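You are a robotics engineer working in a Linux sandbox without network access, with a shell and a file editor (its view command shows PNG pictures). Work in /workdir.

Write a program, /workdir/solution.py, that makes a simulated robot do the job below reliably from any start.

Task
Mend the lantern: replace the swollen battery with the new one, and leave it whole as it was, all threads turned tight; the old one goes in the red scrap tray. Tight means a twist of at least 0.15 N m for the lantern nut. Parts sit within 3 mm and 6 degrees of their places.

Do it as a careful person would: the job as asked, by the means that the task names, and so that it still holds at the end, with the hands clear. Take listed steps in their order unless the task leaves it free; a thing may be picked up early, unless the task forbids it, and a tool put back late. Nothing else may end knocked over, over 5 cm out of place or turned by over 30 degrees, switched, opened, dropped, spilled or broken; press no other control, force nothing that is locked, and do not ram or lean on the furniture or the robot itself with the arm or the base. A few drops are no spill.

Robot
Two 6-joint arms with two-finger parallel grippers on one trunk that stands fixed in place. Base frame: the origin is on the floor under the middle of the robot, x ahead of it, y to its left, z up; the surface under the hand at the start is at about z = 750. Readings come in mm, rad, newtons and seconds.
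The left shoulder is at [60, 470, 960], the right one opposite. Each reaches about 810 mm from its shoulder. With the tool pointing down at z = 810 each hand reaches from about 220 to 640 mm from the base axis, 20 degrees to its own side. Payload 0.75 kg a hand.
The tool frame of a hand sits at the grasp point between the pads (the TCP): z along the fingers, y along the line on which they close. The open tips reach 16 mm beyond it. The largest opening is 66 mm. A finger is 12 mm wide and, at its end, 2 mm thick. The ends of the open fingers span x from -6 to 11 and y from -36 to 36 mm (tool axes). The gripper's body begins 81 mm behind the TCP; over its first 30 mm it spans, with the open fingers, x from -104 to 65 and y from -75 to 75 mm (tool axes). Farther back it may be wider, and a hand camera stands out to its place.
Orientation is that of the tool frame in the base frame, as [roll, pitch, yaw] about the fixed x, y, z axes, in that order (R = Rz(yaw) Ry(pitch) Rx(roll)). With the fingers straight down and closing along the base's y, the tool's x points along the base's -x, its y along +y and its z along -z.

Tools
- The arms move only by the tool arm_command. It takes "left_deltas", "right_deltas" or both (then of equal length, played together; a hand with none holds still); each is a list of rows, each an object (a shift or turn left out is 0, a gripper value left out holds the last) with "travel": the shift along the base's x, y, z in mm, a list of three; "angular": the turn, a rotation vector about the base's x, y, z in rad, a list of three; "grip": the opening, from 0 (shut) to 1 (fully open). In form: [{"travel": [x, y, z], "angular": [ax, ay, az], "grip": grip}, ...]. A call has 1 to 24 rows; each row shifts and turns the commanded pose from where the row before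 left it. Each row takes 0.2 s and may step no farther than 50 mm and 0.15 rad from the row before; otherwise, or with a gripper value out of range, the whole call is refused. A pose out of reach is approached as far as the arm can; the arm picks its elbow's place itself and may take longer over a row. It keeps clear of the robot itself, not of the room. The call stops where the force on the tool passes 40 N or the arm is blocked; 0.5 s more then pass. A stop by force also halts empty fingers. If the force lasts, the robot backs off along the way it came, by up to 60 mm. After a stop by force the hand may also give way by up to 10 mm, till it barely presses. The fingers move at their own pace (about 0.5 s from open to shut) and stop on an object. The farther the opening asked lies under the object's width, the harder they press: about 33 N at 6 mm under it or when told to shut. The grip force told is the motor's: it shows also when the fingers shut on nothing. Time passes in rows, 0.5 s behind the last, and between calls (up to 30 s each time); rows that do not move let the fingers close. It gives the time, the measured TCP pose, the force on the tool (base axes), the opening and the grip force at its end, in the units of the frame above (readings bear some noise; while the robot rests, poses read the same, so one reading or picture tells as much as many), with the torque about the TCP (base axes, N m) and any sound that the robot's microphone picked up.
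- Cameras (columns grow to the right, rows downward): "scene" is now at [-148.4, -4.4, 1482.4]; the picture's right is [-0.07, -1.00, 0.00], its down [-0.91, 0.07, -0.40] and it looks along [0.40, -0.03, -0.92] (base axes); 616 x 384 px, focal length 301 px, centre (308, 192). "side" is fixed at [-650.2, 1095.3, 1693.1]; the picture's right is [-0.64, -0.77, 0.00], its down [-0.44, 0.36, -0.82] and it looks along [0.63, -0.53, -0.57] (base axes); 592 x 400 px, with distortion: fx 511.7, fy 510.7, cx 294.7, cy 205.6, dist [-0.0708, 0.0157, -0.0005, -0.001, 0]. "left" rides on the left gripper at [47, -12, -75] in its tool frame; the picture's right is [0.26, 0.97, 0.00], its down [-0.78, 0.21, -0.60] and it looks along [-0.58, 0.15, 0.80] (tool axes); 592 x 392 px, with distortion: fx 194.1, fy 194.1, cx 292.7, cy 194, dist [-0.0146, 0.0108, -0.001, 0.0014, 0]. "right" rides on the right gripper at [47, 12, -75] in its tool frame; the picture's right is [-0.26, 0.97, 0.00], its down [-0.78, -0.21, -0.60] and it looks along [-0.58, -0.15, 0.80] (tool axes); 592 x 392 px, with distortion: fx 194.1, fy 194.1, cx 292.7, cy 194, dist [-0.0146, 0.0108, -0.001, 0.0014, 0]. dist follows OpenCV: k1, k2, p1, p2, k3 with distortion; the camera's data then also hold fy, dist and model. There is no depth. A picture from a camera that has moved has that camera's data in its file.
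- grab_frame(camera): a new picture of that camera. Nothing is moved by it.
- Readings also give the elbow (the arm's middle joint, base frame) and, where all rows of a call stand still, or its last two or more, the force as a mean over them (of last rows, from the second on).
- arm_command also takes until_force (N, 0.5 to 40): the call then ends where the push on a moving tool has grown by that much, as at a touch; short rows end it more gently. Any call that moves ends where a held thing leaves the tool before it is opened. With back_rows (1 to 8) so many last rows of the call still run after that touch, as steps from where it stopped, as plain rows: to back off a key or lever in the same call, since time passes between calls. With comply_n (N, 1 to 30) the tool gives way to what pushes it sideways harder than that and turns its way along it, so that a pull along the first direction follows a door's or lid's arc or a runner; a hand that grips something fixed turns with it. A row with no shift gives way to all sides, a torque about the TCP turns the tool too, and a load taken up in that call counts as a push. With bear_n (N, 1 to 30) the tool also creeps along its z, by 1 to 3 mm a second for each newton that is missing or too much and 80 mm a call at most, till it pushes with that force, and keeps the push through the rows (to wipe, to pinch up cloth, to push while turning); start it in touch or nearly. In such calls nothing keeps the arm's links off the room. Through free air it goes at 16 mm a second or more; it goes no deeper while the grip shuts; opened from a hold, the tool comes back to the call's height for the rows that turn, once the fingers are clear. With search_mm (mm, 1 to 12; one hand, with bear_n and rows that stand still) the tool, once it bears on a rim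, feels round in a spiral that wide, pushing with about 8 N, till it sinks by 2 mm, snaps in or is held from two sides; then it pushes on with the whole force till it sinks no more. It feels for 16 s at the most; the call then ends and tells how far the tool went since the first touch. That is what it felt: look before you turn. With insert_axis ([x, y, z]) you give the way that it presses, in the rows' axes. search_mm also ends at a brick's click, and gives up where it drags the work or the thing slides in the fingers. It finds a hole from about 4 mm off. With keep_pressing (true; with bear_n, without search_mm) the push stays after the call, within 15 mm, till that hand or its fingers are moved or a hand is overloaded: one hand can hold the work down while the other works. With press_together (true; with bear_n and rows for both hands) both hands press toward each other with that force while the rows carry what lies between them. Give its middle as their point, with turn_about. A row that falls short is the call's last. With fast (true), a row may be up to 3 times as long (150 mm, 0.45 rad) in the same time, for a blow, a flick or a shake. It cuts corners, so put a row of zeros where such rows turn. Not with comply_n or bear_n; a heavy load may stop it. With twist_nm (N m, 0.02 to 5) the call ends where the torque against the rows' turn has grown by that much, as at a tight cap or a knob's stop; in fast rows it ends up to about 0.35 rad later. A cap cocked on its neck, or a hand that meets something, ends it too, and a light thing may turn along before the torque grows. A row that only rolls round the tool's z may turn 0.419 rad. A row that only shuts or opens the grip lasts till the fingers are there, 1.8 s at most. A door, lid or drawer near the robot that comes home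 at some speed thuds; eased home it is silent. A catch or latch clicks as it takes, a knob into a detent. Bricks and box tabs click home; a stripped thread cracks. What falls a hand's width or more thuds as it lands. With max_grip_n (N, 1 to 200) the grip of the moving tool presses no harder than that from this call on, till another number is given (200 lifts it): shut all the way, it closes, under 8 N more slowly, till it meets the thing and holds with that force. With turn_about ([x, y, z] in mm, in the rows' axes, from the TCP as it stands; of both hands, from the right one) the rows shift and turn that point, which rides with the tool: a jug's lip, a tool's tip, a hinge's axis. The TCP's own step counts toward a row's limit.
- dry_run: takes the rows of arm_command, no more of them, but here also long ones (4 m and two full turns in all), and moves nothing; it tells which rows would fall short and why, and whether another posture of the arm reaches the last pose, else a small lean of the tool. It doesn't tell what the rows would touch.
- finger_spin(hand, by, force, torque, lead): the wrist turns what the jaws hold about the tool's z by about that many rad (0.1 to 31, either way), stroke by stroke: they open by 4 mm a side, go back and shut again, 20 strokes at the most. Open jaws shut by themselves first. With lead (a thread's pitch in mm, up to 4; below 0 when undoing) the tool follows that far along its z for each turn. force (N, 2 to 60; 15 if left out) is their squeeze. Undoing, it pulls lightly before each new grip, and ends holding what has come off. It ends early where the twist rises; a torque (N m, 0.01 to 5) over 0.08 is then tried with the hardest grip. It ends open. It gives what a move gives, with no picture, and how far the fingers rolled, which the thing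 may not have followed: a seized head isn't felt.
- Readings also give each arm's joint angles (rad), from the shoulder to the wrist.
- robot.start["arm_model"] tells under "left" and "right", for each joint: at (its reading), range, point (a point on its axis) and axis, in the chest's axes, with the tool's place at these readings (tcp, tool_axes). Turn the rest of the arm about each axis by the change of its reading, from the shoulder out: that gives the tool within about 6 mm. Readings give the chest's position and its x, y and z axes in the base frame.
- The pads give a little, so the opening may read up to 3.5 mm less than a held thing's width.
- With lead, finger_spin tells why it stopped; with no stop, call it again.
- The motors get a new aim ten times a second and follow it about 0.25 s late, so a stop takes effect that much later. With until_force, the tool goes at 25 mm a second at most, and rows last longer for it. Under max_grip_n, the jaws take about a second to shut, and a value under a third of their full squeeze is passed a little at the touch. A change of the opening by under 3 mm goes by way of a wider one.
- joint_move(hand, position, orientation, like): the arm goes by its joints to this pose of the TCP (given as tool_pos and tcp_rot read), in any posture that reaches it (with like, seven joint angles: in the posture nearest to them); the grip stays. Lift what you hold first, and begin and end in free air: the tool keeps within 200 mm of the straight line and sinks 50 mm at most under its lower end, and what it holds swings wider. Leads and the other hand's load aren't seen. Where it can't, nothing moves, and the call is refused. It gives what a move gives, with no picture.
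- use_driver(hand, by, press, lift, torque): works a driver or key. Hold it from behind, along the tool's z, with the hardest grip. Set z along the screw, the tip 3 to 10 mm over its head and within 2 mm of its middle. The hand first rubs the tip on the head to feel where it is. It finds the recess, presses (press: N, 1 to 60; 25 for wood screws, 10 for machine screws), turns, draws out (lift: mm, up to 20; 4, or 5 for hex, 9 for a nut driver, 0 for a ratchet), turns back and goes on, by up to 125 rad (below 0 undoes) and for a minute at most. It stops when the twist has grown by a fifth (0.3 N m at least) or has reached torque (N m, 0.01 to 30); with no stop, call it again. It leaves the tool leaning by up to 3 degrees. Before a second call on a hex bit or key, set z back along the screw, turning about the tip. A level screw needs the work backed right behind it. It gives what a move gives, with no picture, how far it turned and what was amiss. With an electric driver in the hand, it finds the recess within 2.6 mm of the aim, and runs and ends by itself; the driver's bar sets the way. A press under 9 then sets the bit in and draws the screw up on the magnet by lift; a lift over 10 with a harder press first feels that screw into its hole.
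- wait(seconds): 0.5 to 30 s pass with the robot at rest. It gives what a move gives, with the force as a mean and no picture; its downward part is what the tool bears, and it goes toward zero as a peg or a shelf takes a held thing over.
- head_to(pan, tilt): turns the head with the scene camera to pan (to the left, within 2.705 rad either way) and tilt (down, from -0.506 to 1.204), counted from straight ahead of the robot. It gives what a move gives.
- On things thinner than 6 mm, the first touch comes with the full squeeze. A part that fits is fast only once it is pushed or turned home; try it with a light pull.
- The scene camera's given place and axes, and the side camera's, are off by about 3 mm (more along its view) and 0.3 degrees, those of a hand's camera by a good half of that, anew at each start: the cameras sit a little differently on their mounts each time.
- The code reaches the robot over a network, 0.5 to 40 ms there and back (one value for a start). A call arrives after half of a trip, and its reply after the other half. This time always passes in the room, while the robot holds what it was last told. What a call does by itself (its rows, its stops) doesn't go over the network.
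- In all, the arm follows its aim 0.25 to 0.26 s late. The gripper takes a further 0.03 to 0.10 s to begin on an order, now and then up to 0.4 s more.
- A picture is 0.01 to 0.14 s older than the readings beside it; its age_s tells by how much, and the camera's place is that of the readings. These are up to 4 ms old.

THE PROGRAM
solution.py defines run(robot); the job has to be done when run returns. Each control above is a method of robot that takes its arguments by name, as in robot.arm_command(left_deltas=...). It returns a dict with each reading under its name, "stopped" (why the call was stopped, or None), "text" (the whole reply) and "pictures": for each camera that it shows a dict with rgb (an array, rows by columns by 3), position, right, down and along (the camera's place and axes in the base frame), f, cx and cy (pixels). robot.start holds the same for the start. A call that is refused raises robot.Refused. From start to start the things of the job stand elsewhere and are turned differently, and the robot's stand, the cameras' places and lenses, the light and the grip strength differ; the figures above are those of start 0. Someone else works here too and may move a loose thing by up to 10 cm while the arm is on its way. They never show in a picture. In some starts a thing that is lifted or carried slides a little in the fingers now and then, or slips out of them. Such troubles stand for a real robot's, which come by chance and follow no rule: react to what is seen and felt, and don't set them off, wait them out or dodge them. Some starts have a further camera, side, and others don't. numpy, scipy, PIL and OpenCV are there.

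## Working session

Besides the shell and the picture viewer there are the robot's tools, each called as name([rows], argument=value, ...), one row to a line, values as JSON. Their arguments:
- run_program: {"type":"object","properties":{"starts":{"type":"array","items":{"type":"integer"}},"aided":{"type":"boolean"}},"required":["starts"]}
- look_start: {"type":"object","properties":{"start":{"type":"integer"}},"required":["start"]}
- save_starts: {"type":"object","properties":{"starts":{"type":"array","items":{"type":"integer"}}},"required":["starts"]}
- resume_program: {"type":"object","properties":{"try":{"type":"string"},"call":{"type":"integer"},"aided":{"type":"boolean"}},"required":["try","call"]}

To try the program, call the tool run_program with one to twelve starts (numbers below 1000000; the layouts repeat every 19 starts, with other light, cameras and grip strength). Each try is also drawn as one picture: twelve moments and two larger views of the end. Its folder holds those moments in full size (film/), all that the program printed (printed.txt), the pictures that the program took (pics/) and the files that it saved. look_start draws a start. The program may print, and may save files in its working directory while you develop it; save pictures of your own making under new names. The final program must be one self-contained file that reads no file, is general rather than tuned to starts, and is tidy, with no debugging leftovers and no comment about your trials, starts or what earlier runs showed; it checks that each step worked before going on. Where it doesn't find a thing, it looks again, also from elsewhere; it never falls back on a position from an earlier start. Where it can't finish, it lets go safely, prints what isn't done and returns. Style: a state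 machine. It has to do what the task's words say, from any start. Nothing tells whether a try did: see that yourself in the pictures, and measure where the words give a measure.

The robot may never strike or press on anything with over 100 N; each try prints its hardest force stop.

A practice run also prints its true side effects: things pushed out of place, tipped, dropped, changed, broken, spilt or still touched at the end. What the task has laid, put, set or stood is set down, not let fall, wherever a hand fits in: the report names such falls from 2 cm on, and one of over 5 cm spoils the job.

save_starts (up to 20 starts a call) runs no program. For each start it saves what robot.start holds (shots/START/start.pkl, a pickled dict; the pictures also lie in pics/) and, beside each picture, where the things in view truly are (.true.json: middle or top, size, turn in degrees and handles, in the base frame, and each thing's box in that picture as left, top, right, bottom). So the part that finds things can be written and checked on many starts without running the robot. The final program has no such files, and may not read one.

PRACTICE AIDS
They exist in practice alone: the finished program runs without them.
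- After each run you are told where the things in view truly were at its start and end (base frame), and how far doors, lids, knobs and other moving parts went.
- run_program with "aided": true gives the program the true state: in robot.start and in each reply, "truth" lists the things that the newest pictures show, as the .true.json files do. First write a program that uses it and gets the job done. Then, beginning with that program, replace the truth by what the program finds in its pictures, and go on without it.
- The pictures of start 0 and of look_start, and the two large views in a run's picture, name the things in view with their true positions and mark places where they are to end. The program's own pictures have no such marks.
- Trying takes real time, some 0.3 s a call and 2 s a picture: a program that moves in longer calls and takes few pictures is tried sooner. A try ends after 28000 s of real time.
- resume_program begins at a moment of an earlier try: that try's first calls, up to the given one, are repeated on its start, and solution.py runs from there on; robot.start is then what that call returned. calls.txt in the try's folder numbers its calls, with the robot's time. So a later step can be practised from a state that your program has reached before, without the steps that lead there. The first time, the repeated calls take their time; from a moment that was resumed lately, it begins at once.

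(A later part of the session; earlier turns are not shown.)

```bash
cd /workdir/src; cat d_world* e_arm*
```

```text
# -------------------------------------------------------------------------------------- estimation


def cross_matrix(v):
    return np.cross(np.eye(3), v)


def nudged(T, change):
    return pose(T[:3, 3] + change[3:], turn(change[:3]) @ T[:3, :3])


def twist_matrix(axes, point):
    """Maps a turn about `point` and a shift, both given in `axes`, to a twist about the origin."""
    return np.block([[axes, np.zeros((3, 3))], [cross_matrix(point) @ axes, axes]])


class Frame:
    """An estimated pose that rides on a parent frame, or on none."""

    def __init__(self, world, anchor, spread, parent=None):
        self.world, self.anchor, self.parent = world, anchor, parent
        self.slots = world.allot(spread)

    def carrier(self):
        return self.parent.pose() if self.parent else np.eye(4)

    def local(self):
        return nudged(self.anchor, self.world.state[self.slots])

    def pose(self):
        return self.carrier() @ self.local()

    def jacobian(self):
        """The frame's twist for each change of the world's state."""
        J = self.parent.jacobian() if self.parent else np.zeros((6, len(self.world.state)))
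        J[:, self.slots] += twist_matrix(self.carrier()[:3, :3], self.pose()[:3, 3])
        return J


class Thing(Frame):
    """A thing of the job. It stands free, sits on another thing or is held."""

    def __init__(self, world, shape, level=FLOOR):
        super().__init__(world, np.eye(4), np.zeros(6))
        self.shape, self.name, self.level, self.known, self.doubtful = shape, shape.name, level, False, False
        self.skin = np.concatenate([solid.skin() for solid in shape.solids] or [np.zeros((0, 3))])

    def family(self):
        return [self] + [thing for thing in self.world.things if thing.parent is self and thing.known]

    def points(self):
        return apply(self.pose(), self.skin)

    def loosen(self, spread):
        spread = np.array(spread, float)
        if not self.shape.period and not self.parent:
            spread[2] = 0
        self.world.covariance[self.slots, self.slots] += spread ** 2

    def put(self, local, spread, parent=None):
        """Forgets the thing's pose and starts anew from this one."""
        world = self.world
        self.anchor, self.parent, self.known = local, parent, True
        world.state[self.slots] = world.covariance[self.slots, :] = world.covariance[:, self.slots] = 0
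        self.loosen(spread)

    def drop(self):
        """Takes the thing to have landed somewhere under where it was."""
        here = self.pose()
        self.put(upright((*here[:2, 3], self.level), yaw_of(here)), SLIDING)
        self.doubtful = True

    def hand_over(self, parent, spread):
        """Lets the thing ride on another parent from where it is."""
        world, here, J = self.world, self.pose(), self.jacobian()
        self.parent = parent
        self.anchor, world.state[self.slots] = inverse(self.carrier()) @ here, 0
        change = np.eye(len(world.state))
        change[self.slots] = np.linalg.solve(twist_matrix(self.carrier()[:3, :3], here[:3, 3]),
                                             J - parent.jacobian())
        world.covariance = change @ world.covariance @ change.T
        self.loosen(spread)


class World:
    """The Kalman filter over all frames, and the ways to see things in a picture."""

    def __init__(self):
        self.state, self.covariance, self.things = np.zeros(0), np.zeros((0, 0)), []
        self.board, self.tray = self.add(BOARD), self.add(TRAY, TABLE)
        self.base, self.deck, self.globe, self.nut, self.new, self.old = (
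            self.add(shape) for shape in (BASE, DECK, GLOBE, NUT, NEW, OLD))
        self.green = self.base, self.deck, self.globe

    def add(self, shape, level=FLOOR):
        self.things.append(Thing(self, shape, level))
        return self.things[-1]

    def allot(self, spread):
        slots = len(self.state) + np.arange(len(spread))
        self.state = np.pad(self.state, (0, len(spread)))
        self.covariance = np.pad(self.covariance, (0, len(spread)))
        self.covariance[slots, slots] = np.square(spread)
        return slots

    def save(self):
        return self.state.copy(), self.covariance.copy(), [(t.anchor, t.parent, t.known) for t in self.things]

    def restore(self, saved):
        self.state, self.covariance = saved[0].copy(), saved[1].copy()
        for thing, kept in zip(self.things, saved[2]):
            thing.anchor, thing.parent, thing.known = kept

    def on_board(self, points, margin=0.0):
        local = np.abs(apply(inverse(self.board.pose()), points))
        return (local[..., 0] < 210 - margin) & (local[..., 1] < 105 - margin)

    def outline(self, picture, camera, things):
        """The features of these things, cut down to the edges that the picture should show."""
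        eye, to_camera = camera.pose()[:3, 3], inverse(camera.pose())
        blockers = [(thing, inverse(thing.pose())) for thing in self.things[1:] if thing.known]
        items = []
        for thing, feature in [(thing, feature) for thing in things for feature in thing.shape.features]:
            edges = moved(thing.pose(), feature.edges)
            sight, seen = unit(edges[:, 0] - eye), apply(to_camera, edges[:, 0])
            facing, pixels = (sight[:, None] * edges[:, 3:]).sum(-1) < 0, picture.project(seen)
            keep = np.flatnonzero((facing[:, 0] != facing[:, 1]) & (seen[:, 2] > 20) & picture.shows(pixels)
                                  & (np.abs((sight * edges[:, 1]).sum(1)) < 0.93))
            if len(keep) < 6 or np.ptp(pixels, axis=0).max() < 4.5:
                continue
            keep = keep[::1 + int(1 / (np.median(np.linalg.norm(np.diff(pixels, axis=0), axis=1)) + 0.1))]
            beside = edges[keep, 0] + 1.2 * unit(edges[keep, 2])
            clear = np.ones(len(keep), bool)
            if feature.against == BOARD.name:
                clear = self.on_board(eye + (beside - eye) * (FLOOR - eye[2]) / (beside[:, 2:] - eye[2]), 2)
            for other, to_other in blockers:
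                entry = np.min([solid.entry(*apply(to_other, [eye]), apply(to_other, beside))
                                for solid in other.shape.solids], axis=0)
                clear &= entry > 1 - 1.5 / np.linalg.norm(beside - eye, axis=1)
                if feature.against == BOARD.name or feature.against == 'no green' and other in self.green:
                    clear &= np.isinf(entry)
                elif feature.against == other.name:
                    clear &= np.isfinite(entry)
            if clear.sum() >= 6:
                items.append((thing, feature._replace(edges=feature.edges[keep[clear]])))
        return items

    def fit(self, picture, camera, outline):
        """Corrects the state by the edges that `outline()` lists.

        Returns the share of those edges that were found where they belong, and how many there are.
        """
        prior, identity = self.state.copy(), np.eye(len(self.state))
        for stage, share in enumerate((1, 0.6, 0.3, 0.1, 0)):
            if stage % 2 == 0:
                items = outline()
            if not items:
                return 0.0, 0
            terms = [self.measure(picture, camera, frame, feature, share) for frame, feature in items]
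            linear = self.state.copy()
            for narrowing in (1, 0.8, 0.6, 0.5):
                information, pull = 0 * identity, 0 * prior
                for (_, feature), (rows, J, offset, found, reach, _) in zip(items, terms):
                    scale = np.maximum(0.3 * reach * narrowing, feature.blur)
                    miss = (offset - rows @ (J @ (self.state - linear))) / scale
                    weight = found / (scale * (1 + miss ** 2)) ** 2 * min(1, 20 / len(rows))
                    rows_1 = np.column_stack([rows, offset + rows @ (J @ (linear - prior))])
                    sums = weight @ rows_1    # blur widens or narrows each feature as a whole
                    moments = rows_1.T @ (rows_1 * weight[:, None]) - np.outer(sums, sums) / (weight.sum() + 20)
                    information += J.T @ moments[:6, :6] @ J
                    pull += J.T @ moments[:6, 6]
                posterior = np.linalg.solve(identity + self.covariance @ information, self.covariance)
                self.state = prior + posterior @ pull
        self.covariance = (posterior + posterior.T) / 2
        shares = [np.mean(found & stepped & (np.abs(offset) < 0.6 + feature.blur))
                  for (_, feature), (_, _, offset, found, _, stepped) in zip(items, terms)]
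        counts = [len(feature.edges) for _, feature in items]
        return np.average(shares, weights=np.minimum(counts, 30)), sum(counts)

    def measure(self, picture, camera, frame, feature, share):
        """Looks for a feature's edges, as far off as `share` of their uncertainty allows."""
        view = camera.pose()
        edges = moved(inverse(view) @ frame.pose(), feature.edges)
        pixels, normals = picture.trace(edges)
        slopes = ((picture.project(edges[:, :1] + 0.01 * np.eye(3)) - pixels[:, None]) * normals[:, None]).sum(-1)
        slopes = slopes @ view[:3, :3].T / 0.01
        rows = np.hstack([np.cross(apply(view, edges[:, 0]), slopes), slopes])
        J = frame.jacobian() - camera.jacobian()
        spread = np.sqrt(np.maximum((rows @ (J @ self.covariance @ J.T) * rows).sum(1), 0))
        reach = 1.6 + feature.blur + share * np.minimum(2.5 * spread, 30)
        offset, found = picture.find_edges(feature, pixels, normals, reach)
        return rows, J, offset, found, reach, picture.has_step(feature, pixels, normals, np.full(len(pixels), 2.0))

    def seeds(self, picture, camera, thing, height, channel, grain):
        """The points at this height over the work place where the picture has the channel's colour."""
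        seeds = np.mgrid[150:760:grain, -600:600:grain].reshape(2, -1).T
        seeds = np.column_stack([seeds, np.full(len(seeds), thing.level + height)])
        if thing is not self.board:
            seeds = seeds[self.on_board(seeds, -330 if thing is self.tray else 0 if channel == 'dark' else -40)]
        pixels = picture.project(apply(inverse(camera.pose()), seeds))
        coloured = picture.read(picture.channels[channel], pixels) > CHANNELS[channel].level
        return seeds[picture.shows(pixels) & coloured]

    def guesses(self, picture, camera, thing):
        """The few poses of a free-standing thing and its riders that suit the picture's colours best."""
        to_camera, shape = inverse(camera.pose()), thing.shape
        riders = [(t.shape, np.eye(4) if t is thing else t.local()) for t in thing.family()
                  if t is thing or t not in (self.old, self.new)]
        features = [(feature._replace(edges=feature.edges[::2 + len(feature.edges) // 100]), local)
                    for rider, local in riders for feature in rider.features[:None if rider.period > np.pi else 1]]
        top, on_top = max(riders, key=lambda rider: rider[1][2, 3])
        size = np.linalg.norm(shape.features[0].edges[:, 0, :2], axis=1).max()
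        found = []
        for mark, channel in top.marks:
            mark = apply(on_top, mark)
            seeds = self.seeds(picture, camera, thing, mark[2], channel, shape.grain)
            for yaw in np.arange(0, shape.period or 1e-9, min(0.25, 1.2 * shape.grain / size + 0.03)):
                spin = upright((0, 0, 0), yaw)
                places = seeds - apply(spin, mark)
                hits, shown = sum(picture.support(feature, to_camera @ spin @ local, places @ to_camera[:3, :3].T,
                                                  shape.grain) for feature, local in features)
                share = hits / (shown + 6)
                found += [(share[k], upright(places[k], yaw)) for k in np.argsort(-share)[:6]]
        best = []
        for score, guess in sorted(found, key=lambda item: -item[0])[:60]:
            if (len(best) < 4 and score > 0.15
                    and all(apart(guess, T) > 10 or abs(wrap(yaw_of(guess) - yaw_of(T))) > 0.6 for T in best)
                    and self.has_room(thing, guess, -6)):
                best.append(guess)
        return best

    def find_leaflet(self, picture, camera):
        """How far left of the board's middle the white leaflet begins: at the board's end, if that can't be seen."""
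        board, steps = self.board.pose(), np.arange(222, 340, 2)
        points = [[(x * np.sign(board[1, 0]), y, TABLE - FLOOR) for x in steps] for y in range(-70, 71, 10)]
        light = picture.read(picture.channels['light'], picture.project(apply(inverse(camera.pose()) @ board, points)))
        white = light > (np.median(light.min(1)) + np.median(light[:, -10:])) / 2 + 5
        return np.percentile(steps[white.argmax(1)], 15) - 3

    def has_room(self, thing, T, least):
        """Whether the thing could be at this pose without running into another that stands free."""
        return all(room(other.shape.solids, other.pose(), apply(T, thing.skin)) > least for other in self.things[2:]
                   if other.known and not other.parent and not other.doubtful and other is not thing)

    def in_view(self, picture, camera, thing):
        """Whether the thing's middle should lie in the picture."""
        middle = apply(inverse(camera.pose()) @ thing.pose(), thing.skin.mean(0))
        return middle[2] > 20 and np.all(np.abs(picture.project(middle) / picture.centre - 1) < 0.97)

    def locate(self, picture, camera, thing, search=False):
        """Updates a thing and its riders from the picture. Tells whether the picture shows it."""
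        def attempt(handicap, enough=20):
            nonlocal best, outcome
            share, count = self.fit(picture, camera, lambda: self.outline(picture, camera, thing.family()))
            score = share * min(1, count / enough) - handicap * max(1, 60 / (count + 1))
            if score > best and (not search or self.has_room(thing, thing.pose(), -4)):
                best, outcome = score, self.save()
            self.restore(before)
            return count

        best, before, outcome = 0, self.save(), None
        expected = attempt(0) if thing.known else 0
        play = thing.shape.grip.play if thing.parent else SLIDING
        for slack in (1, 3) if thing.known and thing is not self.board and self.in_view(picture, camera, thing) else ():
            if best < 1 - 0.1 * slack:
                thing.loosen(slack * play)
                attempt(0.04 * slack)
        for slide in (8, 16, 24, 32) if thing.parent else ():    # a held thing may have slid down in the fingers
            if best < 0.72:
                thing.put(inverse(thing.carrier()) @ raised(thing.pose(), -slide), 2 * play, thing.parent)
                attempt(0.08)
        for guess in self.guesses(picture, camera, thing) if search and best < 0.72 else ():
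            if thing.known:    # of the yaws that look alike, the nearest to the last one
                period, change = thing.shape.period or 1e-6, yaw_of(thing.pose()) - yaw_of(guess)
                guess = guess @ upright((0, 0, 0), period * round(change / period))
            thing.put(guess, SLIDING * [1, 1, 2, *[thing.shape.grain / 3] * 3])
            attempt(0.1, 35)
        if best < 0.45:
            thing.doubtful |= best < 0.2 and expected >= 30 and not thing.parent
            return False
        self.restore(outcome)
        thing.doubtful = False
        return True

    def fills_tray(self, picture, camera):
        """Whether something that is not red lies in the scrap tray."""
        points = np.mgrid[-44:45:4, -44:45:4, 18:19].reshape(3, -1).T
        pixels = picture.project(apply(inverse(camera.pose()) @ self.tray.pose(), points))
        warm = picture.read(picture.channels['warm'], pixels)
        return np.mean(warm < 0.3 * np.percentile(warm, 75)) > 0.03


# -------------------------------------------------------------------------------------------- arms

JOINTS = [0, 1, 3, 4, 5, 6]    # the moving joints among the seven that are read
FULL_GAP = 66.0
WRIST = 199.7    # from the wrist's middle to the TCP
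REACH = 598.0    # from the shoulder to the wrist's middle
ROLL = 2.8    # the last joint's range, either way
STILL = dict(travel=[0, 0, 0])
DRIFT = np.array([0.002, 0.002, 0.002, 0.8, 0.8, 0.8])    # what the model of an arm's errors misses


class Setback(Exception):
    """A step did not work out. The job goes on from a fresh look."""


class Linkage:
    """An arm's joints, with their estimated errors: the tool's true pose for any readings."""

    def __init__(self, world, start, side):
        model, chest = start['arm_model'][side], np.array(start['chest position'])
        self.zero, self.points, self.axes = (np.array(model[key], float)[JOINTS] for key in ('at', 'point', 'axis'))
        self.points, self.axes = self.points + chest, unit(self.axes)
        self.home = pose(model['tcp'] + chest, nearest_rotation(np.transpose(model['tool_axes'])))
        self.shoulder, self.angles, self.world = self.points[1], self.zero, world
        self.offsets = world.allot(np.full(6, 0.03))
        self.stand = world.allot(np.full(3, 3.0))
        self.drift = world.allot(DRIFT)

    def chain(self, angles):
        """The tool's pose at these exact angles, and each joint's twist."""
        T, axes, points = np.eye(4), [], []
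        for axis, point, angle in zip(self.axes, self.points, angles - self.zero):
            axes.append(T[:3, :3] @ axis)
            points.append(apply(T, point))
            R = turn(axis * angle)
            T = T @ pose(point - R @ point, R)
        return T @ self.home, np.hstack([axes, np.cross(points, axes)]).T

    def unchain(self, goal, angles):
        """The exact angles near these that give the pose."""
        for _ in range(25):
            T, twists = self.chain(angles)
            J = np.vstack([twists[:3] * 300, twists[3:] - cross_matrix(T[:3, 3]) @ twists[:3]])
            miss = np.r_[turn_of(goal @ inverse(T)) * 300, goal[:3, 3] - T[:3, 3]]
            if np.abs(miss).max() < 0.02:
                break
            step = np.linalg.solve(J.T @ J + np.eye(6), J.T @ miss)
            angles = angles + step * min(1, 0.2 / np.abs(step).max())
        return angles

    def errors(self):
        state = self.world.state
        return state[self.offsets], state[self.drift] + np.r_[0, 0, 0, state[self.stand]]

    def pose(self):
        offsets, drift = self.errors()
        return nudged(self.chain(self.angles + offsets)[0], drift)

    def solve(self, goal, near):
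        """The readings at which the tool is truly at the goal."""
        offsets, drift = self.errors()
        return self.unchain(nudged(goal, -drift), near + offsets) - offsets

    def jacobian(self):
        T, twists = self.chain(self.angles + self.errors()[0])
        J = np.zeros((6, len(self.world.state)))
        J[:, self.offsets] = twists
        J[3:, self.stand] = np.eye(3)
        J[:, self.drift] = twist_matrix(np.eye(3), T[:3, 3])
        return J

    def wander(self, distance):
        """Lets the drift fade and grow unknown as the tool moves on."""
        world, kept = self.world, np.exp(-0.03 - distance / 400)
        world.state[self.drift] *= kept
        world.covariance[self.drift, :] *= kept
        world.covariance[:, self.drift] *= kept
        world.covariance[self.drift, self.drift] += (1 - kept ** 2) * DRIFT ** 2


class Arm:
    """Moves one tool to true poses, leading each joint by what its friction makes it lag."""

    def __init__(self, robot, world, side):
        self.robot, self.side, self.load, self.views = robot, side, None, 0
        self.parked = self.pressing = False
        self.opening = FULL_GAP    # the gap with which the fingers last went round something
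        self.tool = Linkage(world, robot.start, side)
        self.learned = np.zeros((2, 6))
        self.take(robot.start)
        self.command = self.last_view = self.reading
        mount = inverse(self.reading) @ Picture(robot.start['pictures'][side]).given
        self.camera = Frame(world, mount, [0.003] * 3 + [2.0] * 3, self.tool)

    def take(self, reply):
        side = self.side
        axes = Rotation.from_euler('xyz', reply[side + '_tcp_rot']).as_matrix()
        self.reading, self.joints = pose(reply[side + '_tool_pos'], axes), reply[side + '_joint angles']
        self.tool.angles = self.tool.unchain(self.reading, np.array(self.joints)[JOINTS])
        self.gap, self.stopped = reply[side + '_finger_gap'], reply.get('stopped')
        self.twist = reply[side + '_wrist_torque'][2]

    def picture(self):
        step = inverse(self.last_view) @ self.reading
        self.tool.wander(np.linalg.norm(step[:3, 3]) + 30 * np.linalg.norm(turn_of(step)))
        self.last_view, self.views = self.reading, self.views + 1
        return Picture(self.robot.grab_frame(camera=self.side)['pictures'][self.side])

    def pose(self):
        return self.tool.pose()

    def wrist(self, T):
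        """From the shoulder to the wrist, with the tool at T."""
        return T[:3, 3] - WRIST * T[:3, 2] - self.tool.shoulder

    def heading(self, T):
        """The bearing of the arm and the roll of its wrist, with the tool at T."""
        x, y, _ = self.wrist(T)
        return np.arctan2(y, x), wrap(yaw_of(T[:3, :3] @ DOWN) - np.arctan2(y, x))

    def in_reach(self, T):
        """The pose, drawn level towards the shoulder as far as it lies out of reach."""
        x, y, z = self.wrist(T)
        return shifted(T, np.array([x, y, 0]) * min(0, np.sqrt(REACH ** 2 - z ** 2) / np.hypot(x, y) - 1))

    def path(self, start, goal, step):
        """Poses along the straight way, easing in and out, with the wrist rolling within its range."""
        yaws = [sum(self.heading(T)) for T in (start, goal)]
        a, b = (np.r_[T[:3, 3], turn_of(turn(-Z * yaw) @ T[:3, :3] @ DOWN), yaw] for T, yaw in zip((start, goal), yaws))
        count = int(max(np.linalg.norm((b - a)[:3]) / step, np.linalg.norm((b - a)[3:]) / 0.13)) + 1
        shares = np.cumsum([0.5] + [1] * (count - 1) + [0.5]) / count if count > 1 else [1]
        return [self.in_reach(pose(v[:3], turn(Z * v[6]) @ turn(v[3:6]) @ DOWN))
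                for v in (a + (b - a) * share for share in shares)]

    def lag(self, way):
        """By how much each joint's aim has to lead it, moving this way (-1, 0 or 1)."""
        sag = 8.3e-5 * np.linalg.norm(self.wrist(self.reading)[:2])
        ahead, back = self.learned + [[0.003, 0.002, 0.002, 0.004, 0.007, 0.005],
                                      [-0.003, -0.004 - sag, -0.018, -0.004, -0.007, -0.005]]
        return (ahead + back) / 2 + way * (ahead - back) / 2

    def send(self, rows):
        """Plays rows. After a stop the robot takes the measured pose for the commanded one."""
        self.parked = False
        for k in range(0, len(rows), 24):
            self.take(self.robot.arm_command(**{self.side + '_deltas': rows[k:k + 24]}))
            if self.stopped:
                self.command = self.reading
                break

    def rows_to(self, aim):
        """The rows that take the command to these joint angles."""
        goal = self.tool.chain(aim)[0]
        travel, angular = goal[:3, 3] - self.command[:3, 3], turn_of(goal @ inverse(self.command))
        count = int(max(np.linalg.norm(travel) / 48, np.linalg.norm(angular) / 0.148)) + 1
        self.command, self.pressing = goal, False
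        return [dict(travel=(travel / count).tolist(), angular=(angular / count).tolist()) for _ in range(count)]

    def line(self, goal, step=30.0, gap=None, free=True):
        """Moves straight to a true pose. `free` says that nothing will be touched on the way."""
        angles, rows = self.tool.angles, []
        for T in self.path(self.pose(), goal, step):
            following = self.tool.solve(T, angles)
            way = np.sign(following - angles) * (np.abs(following - angles) > 0.0008)
            angles = np.where(way, following, angles)
            rows += self.rows_to(angles + self.lag(way))
        if gap is not None:
            rows[0]['grip'], self.opening = gap / FULL_GAP, gap
        self.send(rows + [STILL])
        if self.stopped:
            raise Setback(f'the {self.side} arm was stopped: {self.stopped}')
        if free:
            short = np.clip(0.25 * (angles - self.tool.angles), -0.002, 0.002)
            self.learned = np.clip(self.learned + short * [way > 0, way < 0], -0.015, 0.015)

    def is_at(self, goal, level, height=2.0):
        here = self.pose()
        return (apart(here, goal) < level and abs(here[2, 3] - goal[2, 3]) < height
                and np.linalg.norm(turn_of(goal @ inverse(here))) < 0.012 * level)

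    def settle(self, goal, level):
        """Corrects in free air until the tool is this near to the goal, or as near as it gets."""
        for _ in range(6):
            if not self.is_at(self.in_reach(goal), level):
                self.line(goal)

    def bear(self, force=0.0):
        """Rows that make the tool press straight down with about this force, or rest."""
        lever = np.linalg.norm(self.wrist(self.reading)[:2])
        push = np.array([0, lever / 265e3, 290 / 227e3, 0, 0, 0]) * force
        rows = self.rows_to(self.tool.angles + self.lag(np.array([0, force > 0, 0, 0, 0, 0])) + push)
        self.pressing = force > 0
        return rows

    def roll(self, yaw, rate=0.41):
        """Rows that turn only the wrist's last joint, by this angle about the upward vertical."""
        count = int(abs(yaw) / rate) + 1
        vector = -self.command[:3, 2] * yaw
        self.command = pose(self.command[:3, 3], turn(vector) @ self.command[:3, :3])
        return [dict(angular=(vector / count).tolist()) for _ in range(count)]

    def clamps(self, thing):
        """Whether the fingers stand as far apart as they do on this thing."""
        return any(abs(self.gap - width) < 4 for width in thing.shape.grip.widths)

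    def grip(self, gap):
        self.send([dict(grip=gap / FULL_GAP)])

    def rest_at(self, position):
        """Goes by the joints to a pose nearby that is given outright, so that the command is exactly known."""
        self.take(self.robot.joint_move(hand=self.side, position=list(position), orientation=[np.pi, 0.0, np.pi],
                                        like=list(self.joints)))
        self.command, self.parked = self.reading if self.stopped else pose(position, DOWN), True
```

```bash
cd /workdir/src; cat f_plan* g_hands*
```

```text
# ---------------------------------------------------------------------------------------- planning

# A place for a thing: its pose on what it will rest on (None: the work place), and how far above
# that pose the thing is free of it.
Place = namedtuple('Place', 'local parent rise')
Move = namedtuple('Move', 'arm hold place')


def first(option):
    return option[0]


def pose_of(place):
    return place.parent.pose() @ place.local if place.parent else place.local


def hold_of(thing, yaw, lean=0.0):
    """The tool's pose in the frame of a thing that it holds."""
    return pose(Z * thing.shape.grip.height, turn(Z * yaw) @ DOWN @ turn(Y * lean))


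def shortfall(value, least, wish):
    """A cost that is 0 from `wish` up, grows to 1 at `least` and is infinite under that."""
    return np.inf if value < least else max(0, (wish - value) / (wish - least)) ** 2


class Planner:
    """Chooses arms, grips, free spots and clear ways."""

    def __init__(self, world, arms):
        self.world, self.arms = world, arms
        self.leaflet = 220.0    # its distance from the board's middle
        self.slack = 0.0    # by how much the usual margins may be cut

    def obstacles(self, *ignored):
        """Points on all things, and on a wall for the leaflet that stands at the board's left end."""
        board = self.world.board.pose()
        wall = np.mgrid[0:1, -120:121:15, 0:271:15].reshape(3, -1).T + X * self.leaflet * np.sign(board[1, 0])
        return np.concatenate([apply(board, wall)] + [thing.points() for thing in self.world.things
                                                      if thing.known and thing not in ignored])

    def judge(self, thing, parent, slack=0, ignored=None):
        """A function for the cost of taking or leaving the thing at a place on this parent, infinite if none."""
        slack += self.slack
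        near = [other for other in parent.family() if other is not thing] if parent else []
        around, beneath = self.obstacles(thing, ignored, *near), [other.points() for other in near]
        gripper = gripper_solids(thing.shape.grip.opening)

        def effort(arm, hold, place):
            T = pose_of(place) @ hold
            cost = (3 * shortfall(REACH - np.linalg.norm(arm.wrist(raised(T, place.rise))), -slack, 30)
                    + 3 * shortfall(np.linalg.norm(arm.wrist(T)[:2]), 200, 280)
                    + 3 * shortfall(ROLL - abs(arm.heading(T)[1]), -slack / 50, ROLL))
            if cost < np.inf and beneath:
                cost += 3 * shortfall(room(gripper, T, np.concatenate(beneath)), 1 - slack, 9)
            for lift in (0, 40, 80):
                if cost < np.inf:
                    P = arm.in_reach(raised(T, lift))
                    cost += 4 * shortfall(min(room(gripper, P, around),
                                              room(thing.shape.solids, P @ inverse(hold), around) + 3), 4 - slack, 25)
            return cost
        return effort

    def holds(self, thing, places, ignored=None):
        """The ways to hold a thing at one of these places, as (cost, arm, hold), each arm's best first."""
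        effort, options = self.judge(thing, places[0].parent, ignored=ignored), []
        grip = thing.shape.grip
        for arm in self.arms:
            found = []
            for lean in (0,) if thing is self.world.nut else (0, -0.2, -0.4, 0.2, 0.4):
                for rank, yaw in enumerate(grip.yaws):
                    hold = hold_of(thing, yaw, lean)
                    cost = max(3 * (grip.lean - lean), 10 * (lean - grip.lean)) + rank // 2 * bool(thing.shape.period)
                    found.append((cost + min(effort(arm, hold, place) for place in places), arm, hold))
            options += sorted((option for option in found if option[0] < np.inf), key=first)[:16]
        return options

    def move(self, thing, holds, places, afterwards, slack):
        """The best way to take a thing by one of these holds to one of these (cost, place) pairs, or None.

        `afterwards(place)` is what a place will cost later on.
        """
        effort = self.judge(thing, places[0][1].parent, slack)
        options = [(taking + leaving + arm.parked, Move(arm, hold, place))
                   for taking, arm, hold in holds for leaving, place in places]
        best, least, tried, later = None, np.inf, 0, {}
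        for cost, move in sorted(options, key=first):
            if cost >= least or tried > 400:
                break
            if afterwards and id(move.place) not in later:
                later[id(move.place)] = afterwards(move.place)
            cost += later.get(id(move.place), 0)
            if cost < least:
                cost += effort(*move)
                tried += cost < np.inf
            if cost < least:
                best, least = move, cost
        return best

    def onward_cost(self, thing, places):
        """A function for the cost of taking the thing on from a spot to one of these places."""
        holds, effort = self.holds(thing, places), self.judge(thing, None)
        return lambda spot: min((cost + effort(arm, hold, spot) for cost, arm, hold in holds), default=np.inf)

    def hindrance(self, thing, other):
        """A function for how much harder it gets to take the other thing, with this one on a spot."""
        holds = sorted(self.holds(other, [Place(other.pose(), None, 20)], thing), key=first)[:4]
        gripper = gripper_solids(other.shape.grip.opening)

        def extra(spot):
            points = apply(spot.local, thing.skin)
            return min([15] + [cost - holds[0][0] + 4 * shortfall(room(gripper, other.pose() @ hold, points), 4, 25)
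                               for cost, _, hold in holds])
        return extra if holds and not other.parent else None

    def spots(self, thing, later=()):
        """Free places on the board, as (cost, place) pairs, that leave room for the things set aside later."""
        world, board = self.world, self.world.board.pose()
        taken = [apply(inverse(board), other.points())[:, :2] for other in world.things[1:]
                 if other.known and other is not thing and not other.parent]
        grid = np.mgrid[-190:191:10, -90:91:10].reshape(2, -1).T
        places = apply(board, np.column_stack([grid, 0 * grid[:, 0]]))
        far = np.array([np.linalg.norm(places[:, :2] - arm.tool.shoulder[:2], axis=1) for arm in self.arms])
        for item in (*later, thing):
            is_battery, tree, options = item in (world.old, world.new), cKDTree(np.concatenate(taken)), []
            foot = item.skin[ConvexHull(item.skin[:, :2]).vertices]
            foot = np.concatenate([foot + share * (np.roll(foot, 1, 0) - foot) for share in (0, 0.33, 0.67)])
            reach = np.clip(((far.max(0) if is_battery else far[0]) - 510) / 50, 0, None) ** 2
            for yaw in np.arange(8) * np.pi / 4 if item.shape.period else [0]:
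                outline = grid[:, None] + apply(upright((0, 0, 0), yaw), foot)[:, :2]
                gap = np.minimum(tree.query(outline)[0].min(1), tree.query(grid)[0] - 10)
                rim = ([210, 105] - np.abs(outline)).min((1, 2))
                cost = (8 * np.clip(1 - gap / (70 if item is world.nut else 40), 0, None) ** 2 + reach
                        + 3 * np.clip(1 - rim / 25, 0, None) ** 2 + np.minimum(gap, 100) / 100)
                cost += 4 * np.clip(1 - np.linalg.norm(places[:, :2] - world.base.pose()[:2, 3], axis=1) / 150, 0, None)
                options += [(cost[k], k, yaw, outline[k]) for k in np.flatnonzero((gap > 7) & (rim > 9))]
            options.sort(key=first)
            taken += [option[3] for option in options[:1]]
        return [(cost, Place(upright(places[k], yaw_of(board) + yaw + extra), None, 20))
                for cost, k, yaw, _ in options[:50 if not thing.shape.period else 500]
                for extra in ([0] if thing.shape.period else np.arange(8) * np.pi / 4)]

    def route(self, arm, goal, gap):
        """The two corners of the lowest clear way to the goal: up, across and down."""
        start, load = arm.pose(), arm.load
        points, gripper = self.obstacles(load), gripper_solids(gap)
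        lowest = max(start[2, 3], goal[2, 3], FLOOR + (0 if load or apart(start, goal) < 30 else 190))
        for height in np.arange(lowest, max(lowest + 1, 1110), 12):
            corners = [arm.in_reach(raised(T, height - T[2, 3])) for T in (start, goal)]
            way = arm.path(*corners, 12)
            if (all(room(gripper, T, points) > 10 for T in way)
                    and (not load or all(room(load.shape.solids, T @ load.local(), points) > 16 for T in way))):
                break
        return corners

    def sweep(self, arm, position, gap):
        """The widest range of yaws through which the tool can roll here, or None."""
        bearing = arm.heading(pose(position, DOWN))[0]
        yaws = bearing + np.linspace(-2.65, 2.65, 54)
        points, gripper = self.obstacles(*self.world.base.family(), self.world.nut), gripper_solids(gap)
        rooms = np.array([room(gripper, pose(position, turn(Z * yaw) @ DOWN), points) for yaw in yaws])
        for margin in (15, 5, -5, -15):
            ends = np.flatnonzero(np.diff(np.r_[0, rooms > margin, 0])).reshape(-1, 2)
            begin, end = max(ends, key=np.ptp, default=(0, 0))
            if end - begin > 20:
                return yaws[begin], yaws[end - 1]
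        return None


# ---------------------------------------------------------------------------------------- handling

PARKS = dict(left=(300.0, 430.0, 1100.0), right=(300.0, -430.0, 1100.0))
GAZES = ((0.1, 0.95), (0.4, 0.85), (-0.3, 1.05))    # the head's pan and tilt
NEAR = 40.0    # how far above a grip the hand takes its last look
NUDGES = [upright((x, y, 0), yaw) for x, y, yaw in (    # offsets for one try after another at a snug fit
    (0, 0, 0), (0, 0, 0), (1, 0, 0.02), (-1, 0, -0.02), (0, 1, -0.02), (0, -1, 0.02),
    (1.5, 1.5, 0), (-1.5, -1.5, 0), (1.5, -1.5, 0.04), (-1.5, 1.5, -0.04))]


class Hands:
    """Looking, going, taking and putting down, each with its own check."""

    def __init__(self, robot):
        self.robot, self.world = robot, World()
        self.head = Frame(self.world, np.eye(4), [0.005] * 3 + [3, 3, 4])
        self.arms = self.left, self.right = [Arm(robot, self.world, side) for side in PARKS]
        self.planner = Planner(self.world, self.arms)
        self.seats = {}    # each part's place in the lantern
        self.view = None    # the last picture and its camera

    # Looking

    def study(self, picture, camera, wanted):
        """Updates all that the picture shows and searches it for the wanted things. Returns what was seen."""
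        world, seen, self.view = self.world, [], (picture, camera)
        for thing in world.things:
            if not thing.parent and (thing.known or thing in wanted) and (world.board.known or thing is world.board):
                if world.locate(picture, camera, thing, thing in wanted):
                    seen += thing.family()
        return seen

    def look(self, arm, *wanted):
        if arm.load and not arm.clamps(arm.load):
            raise Setback(f'the {arm.load.name} has left the fingers')
        picture, world, held = arm.picture(), self.world, []
        if arm.views <= 3 and arm.gap > FULL_GAP - 2:
            world.fit(picture, arm.camera, lambda: [(arm.tool, Feature(finger_edges(arm.gap), 'light', -1))])
        for hull in finger_hulls(arm.gap):
            picture.cover(apply(inverse(arm.camera.local()), hull))
        if arm.load:
            arm.load.loosen(arm.load.shape.grip.play / 3)
            held = [arm.load] * world.locate(picture, arm.camera, arm.load)
            for solid in arm.load.shape.solids:
                picture.cover(apply(inverse(arm.camera.pose()) @ arm.load.pose(), solid.skin()))
        return held + self.study(picture, arm.camera, wanted)

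    def gaze(self, pan, tilt, *wanted):
        """Looks with the head, with both arms out of its way."""
        for arm in (self.right, self.left):
            self.park(arm)
        self.robot.head_to(pan=pan, tilt=tilt)
        picture = Picture(self.robot.grab_frame(camera='scene')['pictures']['scene'])
        self.head.anchor = picture.given
        return self.study(picture, self.head, wanted)

    def hover(self, arm, goal, *wanted):
        """Looks from a pose above all things."""
        self.cross(arm, arm.in_reach(goal), FULL_GAP)
        arm.line(arm.in_reach(goal))
        return self.look(arm, *wanted)

    def overview(self, arm, side, yaw, *wanted):
        board = self.world.board
        return self.hover(arm, pose(board.pose()[:3, 3] + (-50, side, 270), turn(Z * yaw) @ DOWN), board, *wanted)

    def find(self, *things):
        """Looks with the head, then with the hands from several sides, until all these things are seen."""
        missing = list(things)
        for pan, tilt in GAZES:
            if missing:
                seen = self.gaze(pan, tilt, *missing)
                missing = [thing for thing in missing if thing not in seen]
        for arm, side, yaw in ((self.left, 60, 0), (self.right, -90, 0), (self.left, 110, -1.2),
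                               (self.right, -150, 1.2), (self.left, 0, 1.5), (self.right, -60, -1.5)):
            if missing and self.world.board.known and not arm.load:
                seen = self.overview(arm, side, yaw, *missing)
                missing = [thing for thing in missing if thing not in seen]
        if missing:
            raise Setback('not found: ' + ', '.join(thing.name for thing in missing))

    def peer(self, thing, places):
        """Looks down on the lantern and returns the one of these places in it that shows the thing, or None."""
        def score(place):
            saved = world.save()
            thing.put(place.local, SEATED * 3, place.parent)
            share, _ = world.fit(*self.view, lambda: world.outline(*self.view, [thing]))
            world.restore(saved)
            return share

        world = self.world
        goal = pose(world.base.pose()[:3, 3] + (-25, 0, 190), DOWN)
        self.hover(min((arm for arm in self.arms if not arm.load),
                       key=lambda arm: np.linalg.norm(arm.wrist(goal)) + 100 * arm.parked), goal)
        best = max(places, key=score)
        if score(best) < 0.5:
            return None
        thing.put(best.local, SEATED * 3, best.parent)
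        thing.doubtful = False
        return best

    # Going

    def park(self, arm):
        if not arm.parked:
            here, goal = arm.pose(), pose(PARKS[arm.side], DOWN)
            arm.line(raised(here, max(0, goal[2, 3] - here[2, 3])))
            arm.line(goal, 40)
            arm.rest_at(PARKS[arm.side])

    def cross(self, arm, goal, gap=None):
        """Goes up and across until it is over the goal, with the other arm out of the way."""
        self.park(self.left if arm is self.right else self.right)
        up, over = self.planner.route(arm, goal, gap or arm.gap)
        if up[2, 3] > arm.pose()[2, 3] + 3:
            arm.line(raised(arm.pose(), up[2, 3] - arm.pose()[2, 3]), 20, free=False)
        arm.line(over, gap=gap)

    def follow(self, arm, goal, needed=None):
        """Looks again and returns the goal, unless a needed thing is gone or the goal has changed too much."""
        before = goal()
        if needed not in self.look(arm) + [None]:
            (needed.parent or needed).doubtful = True
            raise Setback(f'the {needed.name} is not where it was')
        if apart(before, goal()) > 18 or np.linalg.norm(turn_of(before @ inverse(goal()))) > 0.35:
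            raise Setback('the goal has moved')
        return goal()

    def travel(self, arm, goal, gap=None):
        """Crosses over to the goal and comes down to it, unless something in view is no longer in its place."""
        self.cross(arm, goal(), gap)
        if not arm.is_at(goal(), 8, 15):
            aim = self.follow(arm, goal)
            for thing in self.world.things[1:]:
                if thing.doubtful:
                    raise Setback(f'the {thing.name} has moved')
            arm.line(aim)

    def align(self, arm, goal, needed, level):
        """Looks and corrects until the tool is this near to the goal."""
        for _ in range(4):
            aim = self.follow(arm, goal, needed)
            was_near = arm.is_at(arm.in_reach(aim), 4 * level, 6)
            arm.settle(aim, level)
            if was_near:
                return

    def lower(self, arm, goal, start, end):
        """Goes down in short stages until the end, or until it is held up. Returns its height over the goal."""
        for lift in np.linspace(start, end, int(abs(start - end) / 6) + 2)[1:]:
            arm.line(raised(goal, lift), 4, free=False)
            height = arm.pose()[2, 3] - goal[2, 3]
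            if height > lift + 4:
                break
        return height

    # Taking and putting down

    def holder(self, thing):
        return next((arm for arm in self.arms if arm.load is thing), None)

    def place_of(self, thing):
        return Place(thing.local(), thing.parent, self.seats[thing].rise if thing.parent is self.world.base else 20)

    def reach_round(self, arm, thing, hold):
        """Brings the open fingers round a thing."""
        def goal(lift=0.0):
            return raised(thing.pose() @ hold, lift)

        self.travel(arm, lambda: goal(NEAR), thing.shape.grip.opening)
        self.align(arm, lambda: goal(NEAR), thing, 1.5)
        arm.line(goal(22), 10)
        if self.lower(arm, goal(), 22, 0) > 4.5:
            thing.doubtful = True
            raise Setback(f'the fingers were held up over the {thing.name}')
        self.align(arm, goal, thing, 1.0)

    def close_on(self, arm, thing):
        arm.grip(0)
        if not arm.clamps(thing):
            thing.doubtful = True
            raise Setback(f'the fingers closed to {arm.gap} mm on the {thing.name}')
        if thing.parent:
            thing.parent.loosen(SLIDING / 3)

    def take(self, arm, thing, hold):
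        """Grips a thing and lifts it clear. If it slides in the fingers, it is put back."""
        self.reach_round(arm, thing, hold)
        self.close_on(arm, thing)
        place = self.place_of(thing)
        thing.hand_over(arm.tool, thing.shape.grip.play)
        arm.load, gripped = thing, thing.local()
        arm.line(raised(arm.pose(), place.rise), 8, free=False)
        if place.parent:
            place.parent.loosen(SLIDING / 2)
        if thing not in self.look(arm):
            raise Setback(f'the {thing.name} is not well in hand')
        if (arm.pose() @ gripped - thing.pose())[2, 3] > 6:
            self.put_down(arm, place)
            raise Setback(f'the {thing.name} slid in the fingers')

    def seat(self, arm, place, depth=10):
        """Lowers the load until it rests on its place. Where it is held up, it lifts and tries anew."""
        def goal(lift, nudge=np.eye(4)):
            return raised(pose_of(place) @ nudge, lift) @ inverse(thing.local())

        def height():
            return (thing.pose() - pose_of(place))[2, 3]

        thing, level = arm.load, 0.6 if place.parent is self.world.base else 2.5
        if apart(thing.pose(), pose_of(place)) > 4:
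            self.travel(arm, lambda: goal(place.rise))
        for nudge in NUDGES:
            if height() > place.rise - 7:
                lift = place.rise
                self.align(arm, lambda: goal(lift, nudge), place.parent, level)
            else:    # part of the way in, where each further sideways move would drag the lantern along
                lift = height()
                arm.line(goal(lift, nudge), free=False)
            if self.planner.judge(thing, place.parent, slack=6)(arm, inverse(thing.local()), place) == np.inf:
                raise Setback(f'the place for the {thing.name} is no longer free')
            self.lower(arm, goal(0, nudge), lift, -depth)
            if place.parent:
                place.parent.loosen(SLIDING / 3)
            self.look(arm)
            if height() < 2:
                return
            arm.line(raised(arm.pose(), 6), 4, free=False)
        raise Setback(f'the {thing.name} does not go into its place')

    def let_go(self, arm, place):
        thing, here = arm.load, arm.load.pose()
        arm.send(arm.bear())
        arm.grip(thing.shape.grip.opening)
        arm.load = None
        if place.parent is self.world.base:
            thing.put(place.local, SEATED * 3, place.parent)
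        else:
            here = upright((*here[:2, 3], pose_of(place)[2, 3]), yaw_of(here))
            thing.put(inverse(place.parent.pose()) @ here if place.parent else here, SLIDING / 2, place.parent)

    def put_down(self, arm, place):
        thing = arm.load
        self.seat(arm, place)
        self.let_go(arm, place)
        arm.line(raised(arm.pose(), NEAR), 10, free=False)
        if thing not in self.look(arm):
            (thing.parent or thing).doubtful = True
            raise Setback(f'the {thing.name} is not where it was put')

    def carry(self, thing, places, afterwards=None):
        """Takes a thing to one of the places that `places()` offers. Tells whether any could be reached."""
        def plan(holds, slack):
            options = places()
            return options and self.planner.move(thing, holds, options, afterwards, slack)

        arm = self.holder(thing)
        if not arm:
            move = plan(self.planner.holds(thing, [self.place_of(thing)]), 0)
            if not move:
                return False
            arm = move.arm
            self.take(arm, thing, move.hold)
        move = plan([(0, arm, inverse(thing.local()))], 3)
        if move:
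            self.put_down(arm, move.place)
        return bool(move)

    def set_aside(self, thing, later=(), afterwards=None):
        """Stands a thing on a free spot of the board, leaving room for the later ones if it can."""
        afterwards = afterwards or self.planner.hindrance(thing, self.world.new)
        if not any(self.carry(thing, lambda: self.planner.spots(thing, spared), afterwards) for spared in (later, ())):
            raise Setback(f'no arm can bring the {thing.name} to a free spot')

    def make_room(self, thing):
        """Moves a part away that keeps the fingers from a thing."""
        world, here = self.world, [self.place_of(thing)]
        if not self.holder(thing) and not self.planner.holds(thing, here):
            for other in (world.nut, world.globe, world.deck, world.new):
                if other is not thing and not other.parent and self.planner.holds(thing, here, other):
                    return self.set_aside(other, afterwards=self.planner.hindrance(other, thing))

    def deliver(self, thing, places):
        """Takes a thing to one of these places, by way of a spot on the board where one grip can't do it."""
        self.make_room(thing)
        for _ in range(3):
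            if self.carry(thing, lambda: places):
                return
            self.set_aside(thing, afterwards=self.planner.onward_cost(thing, [place for _, place in places[:16]]))
        raise Setback(f'no arm can bring the {thing.name} to its place')
```

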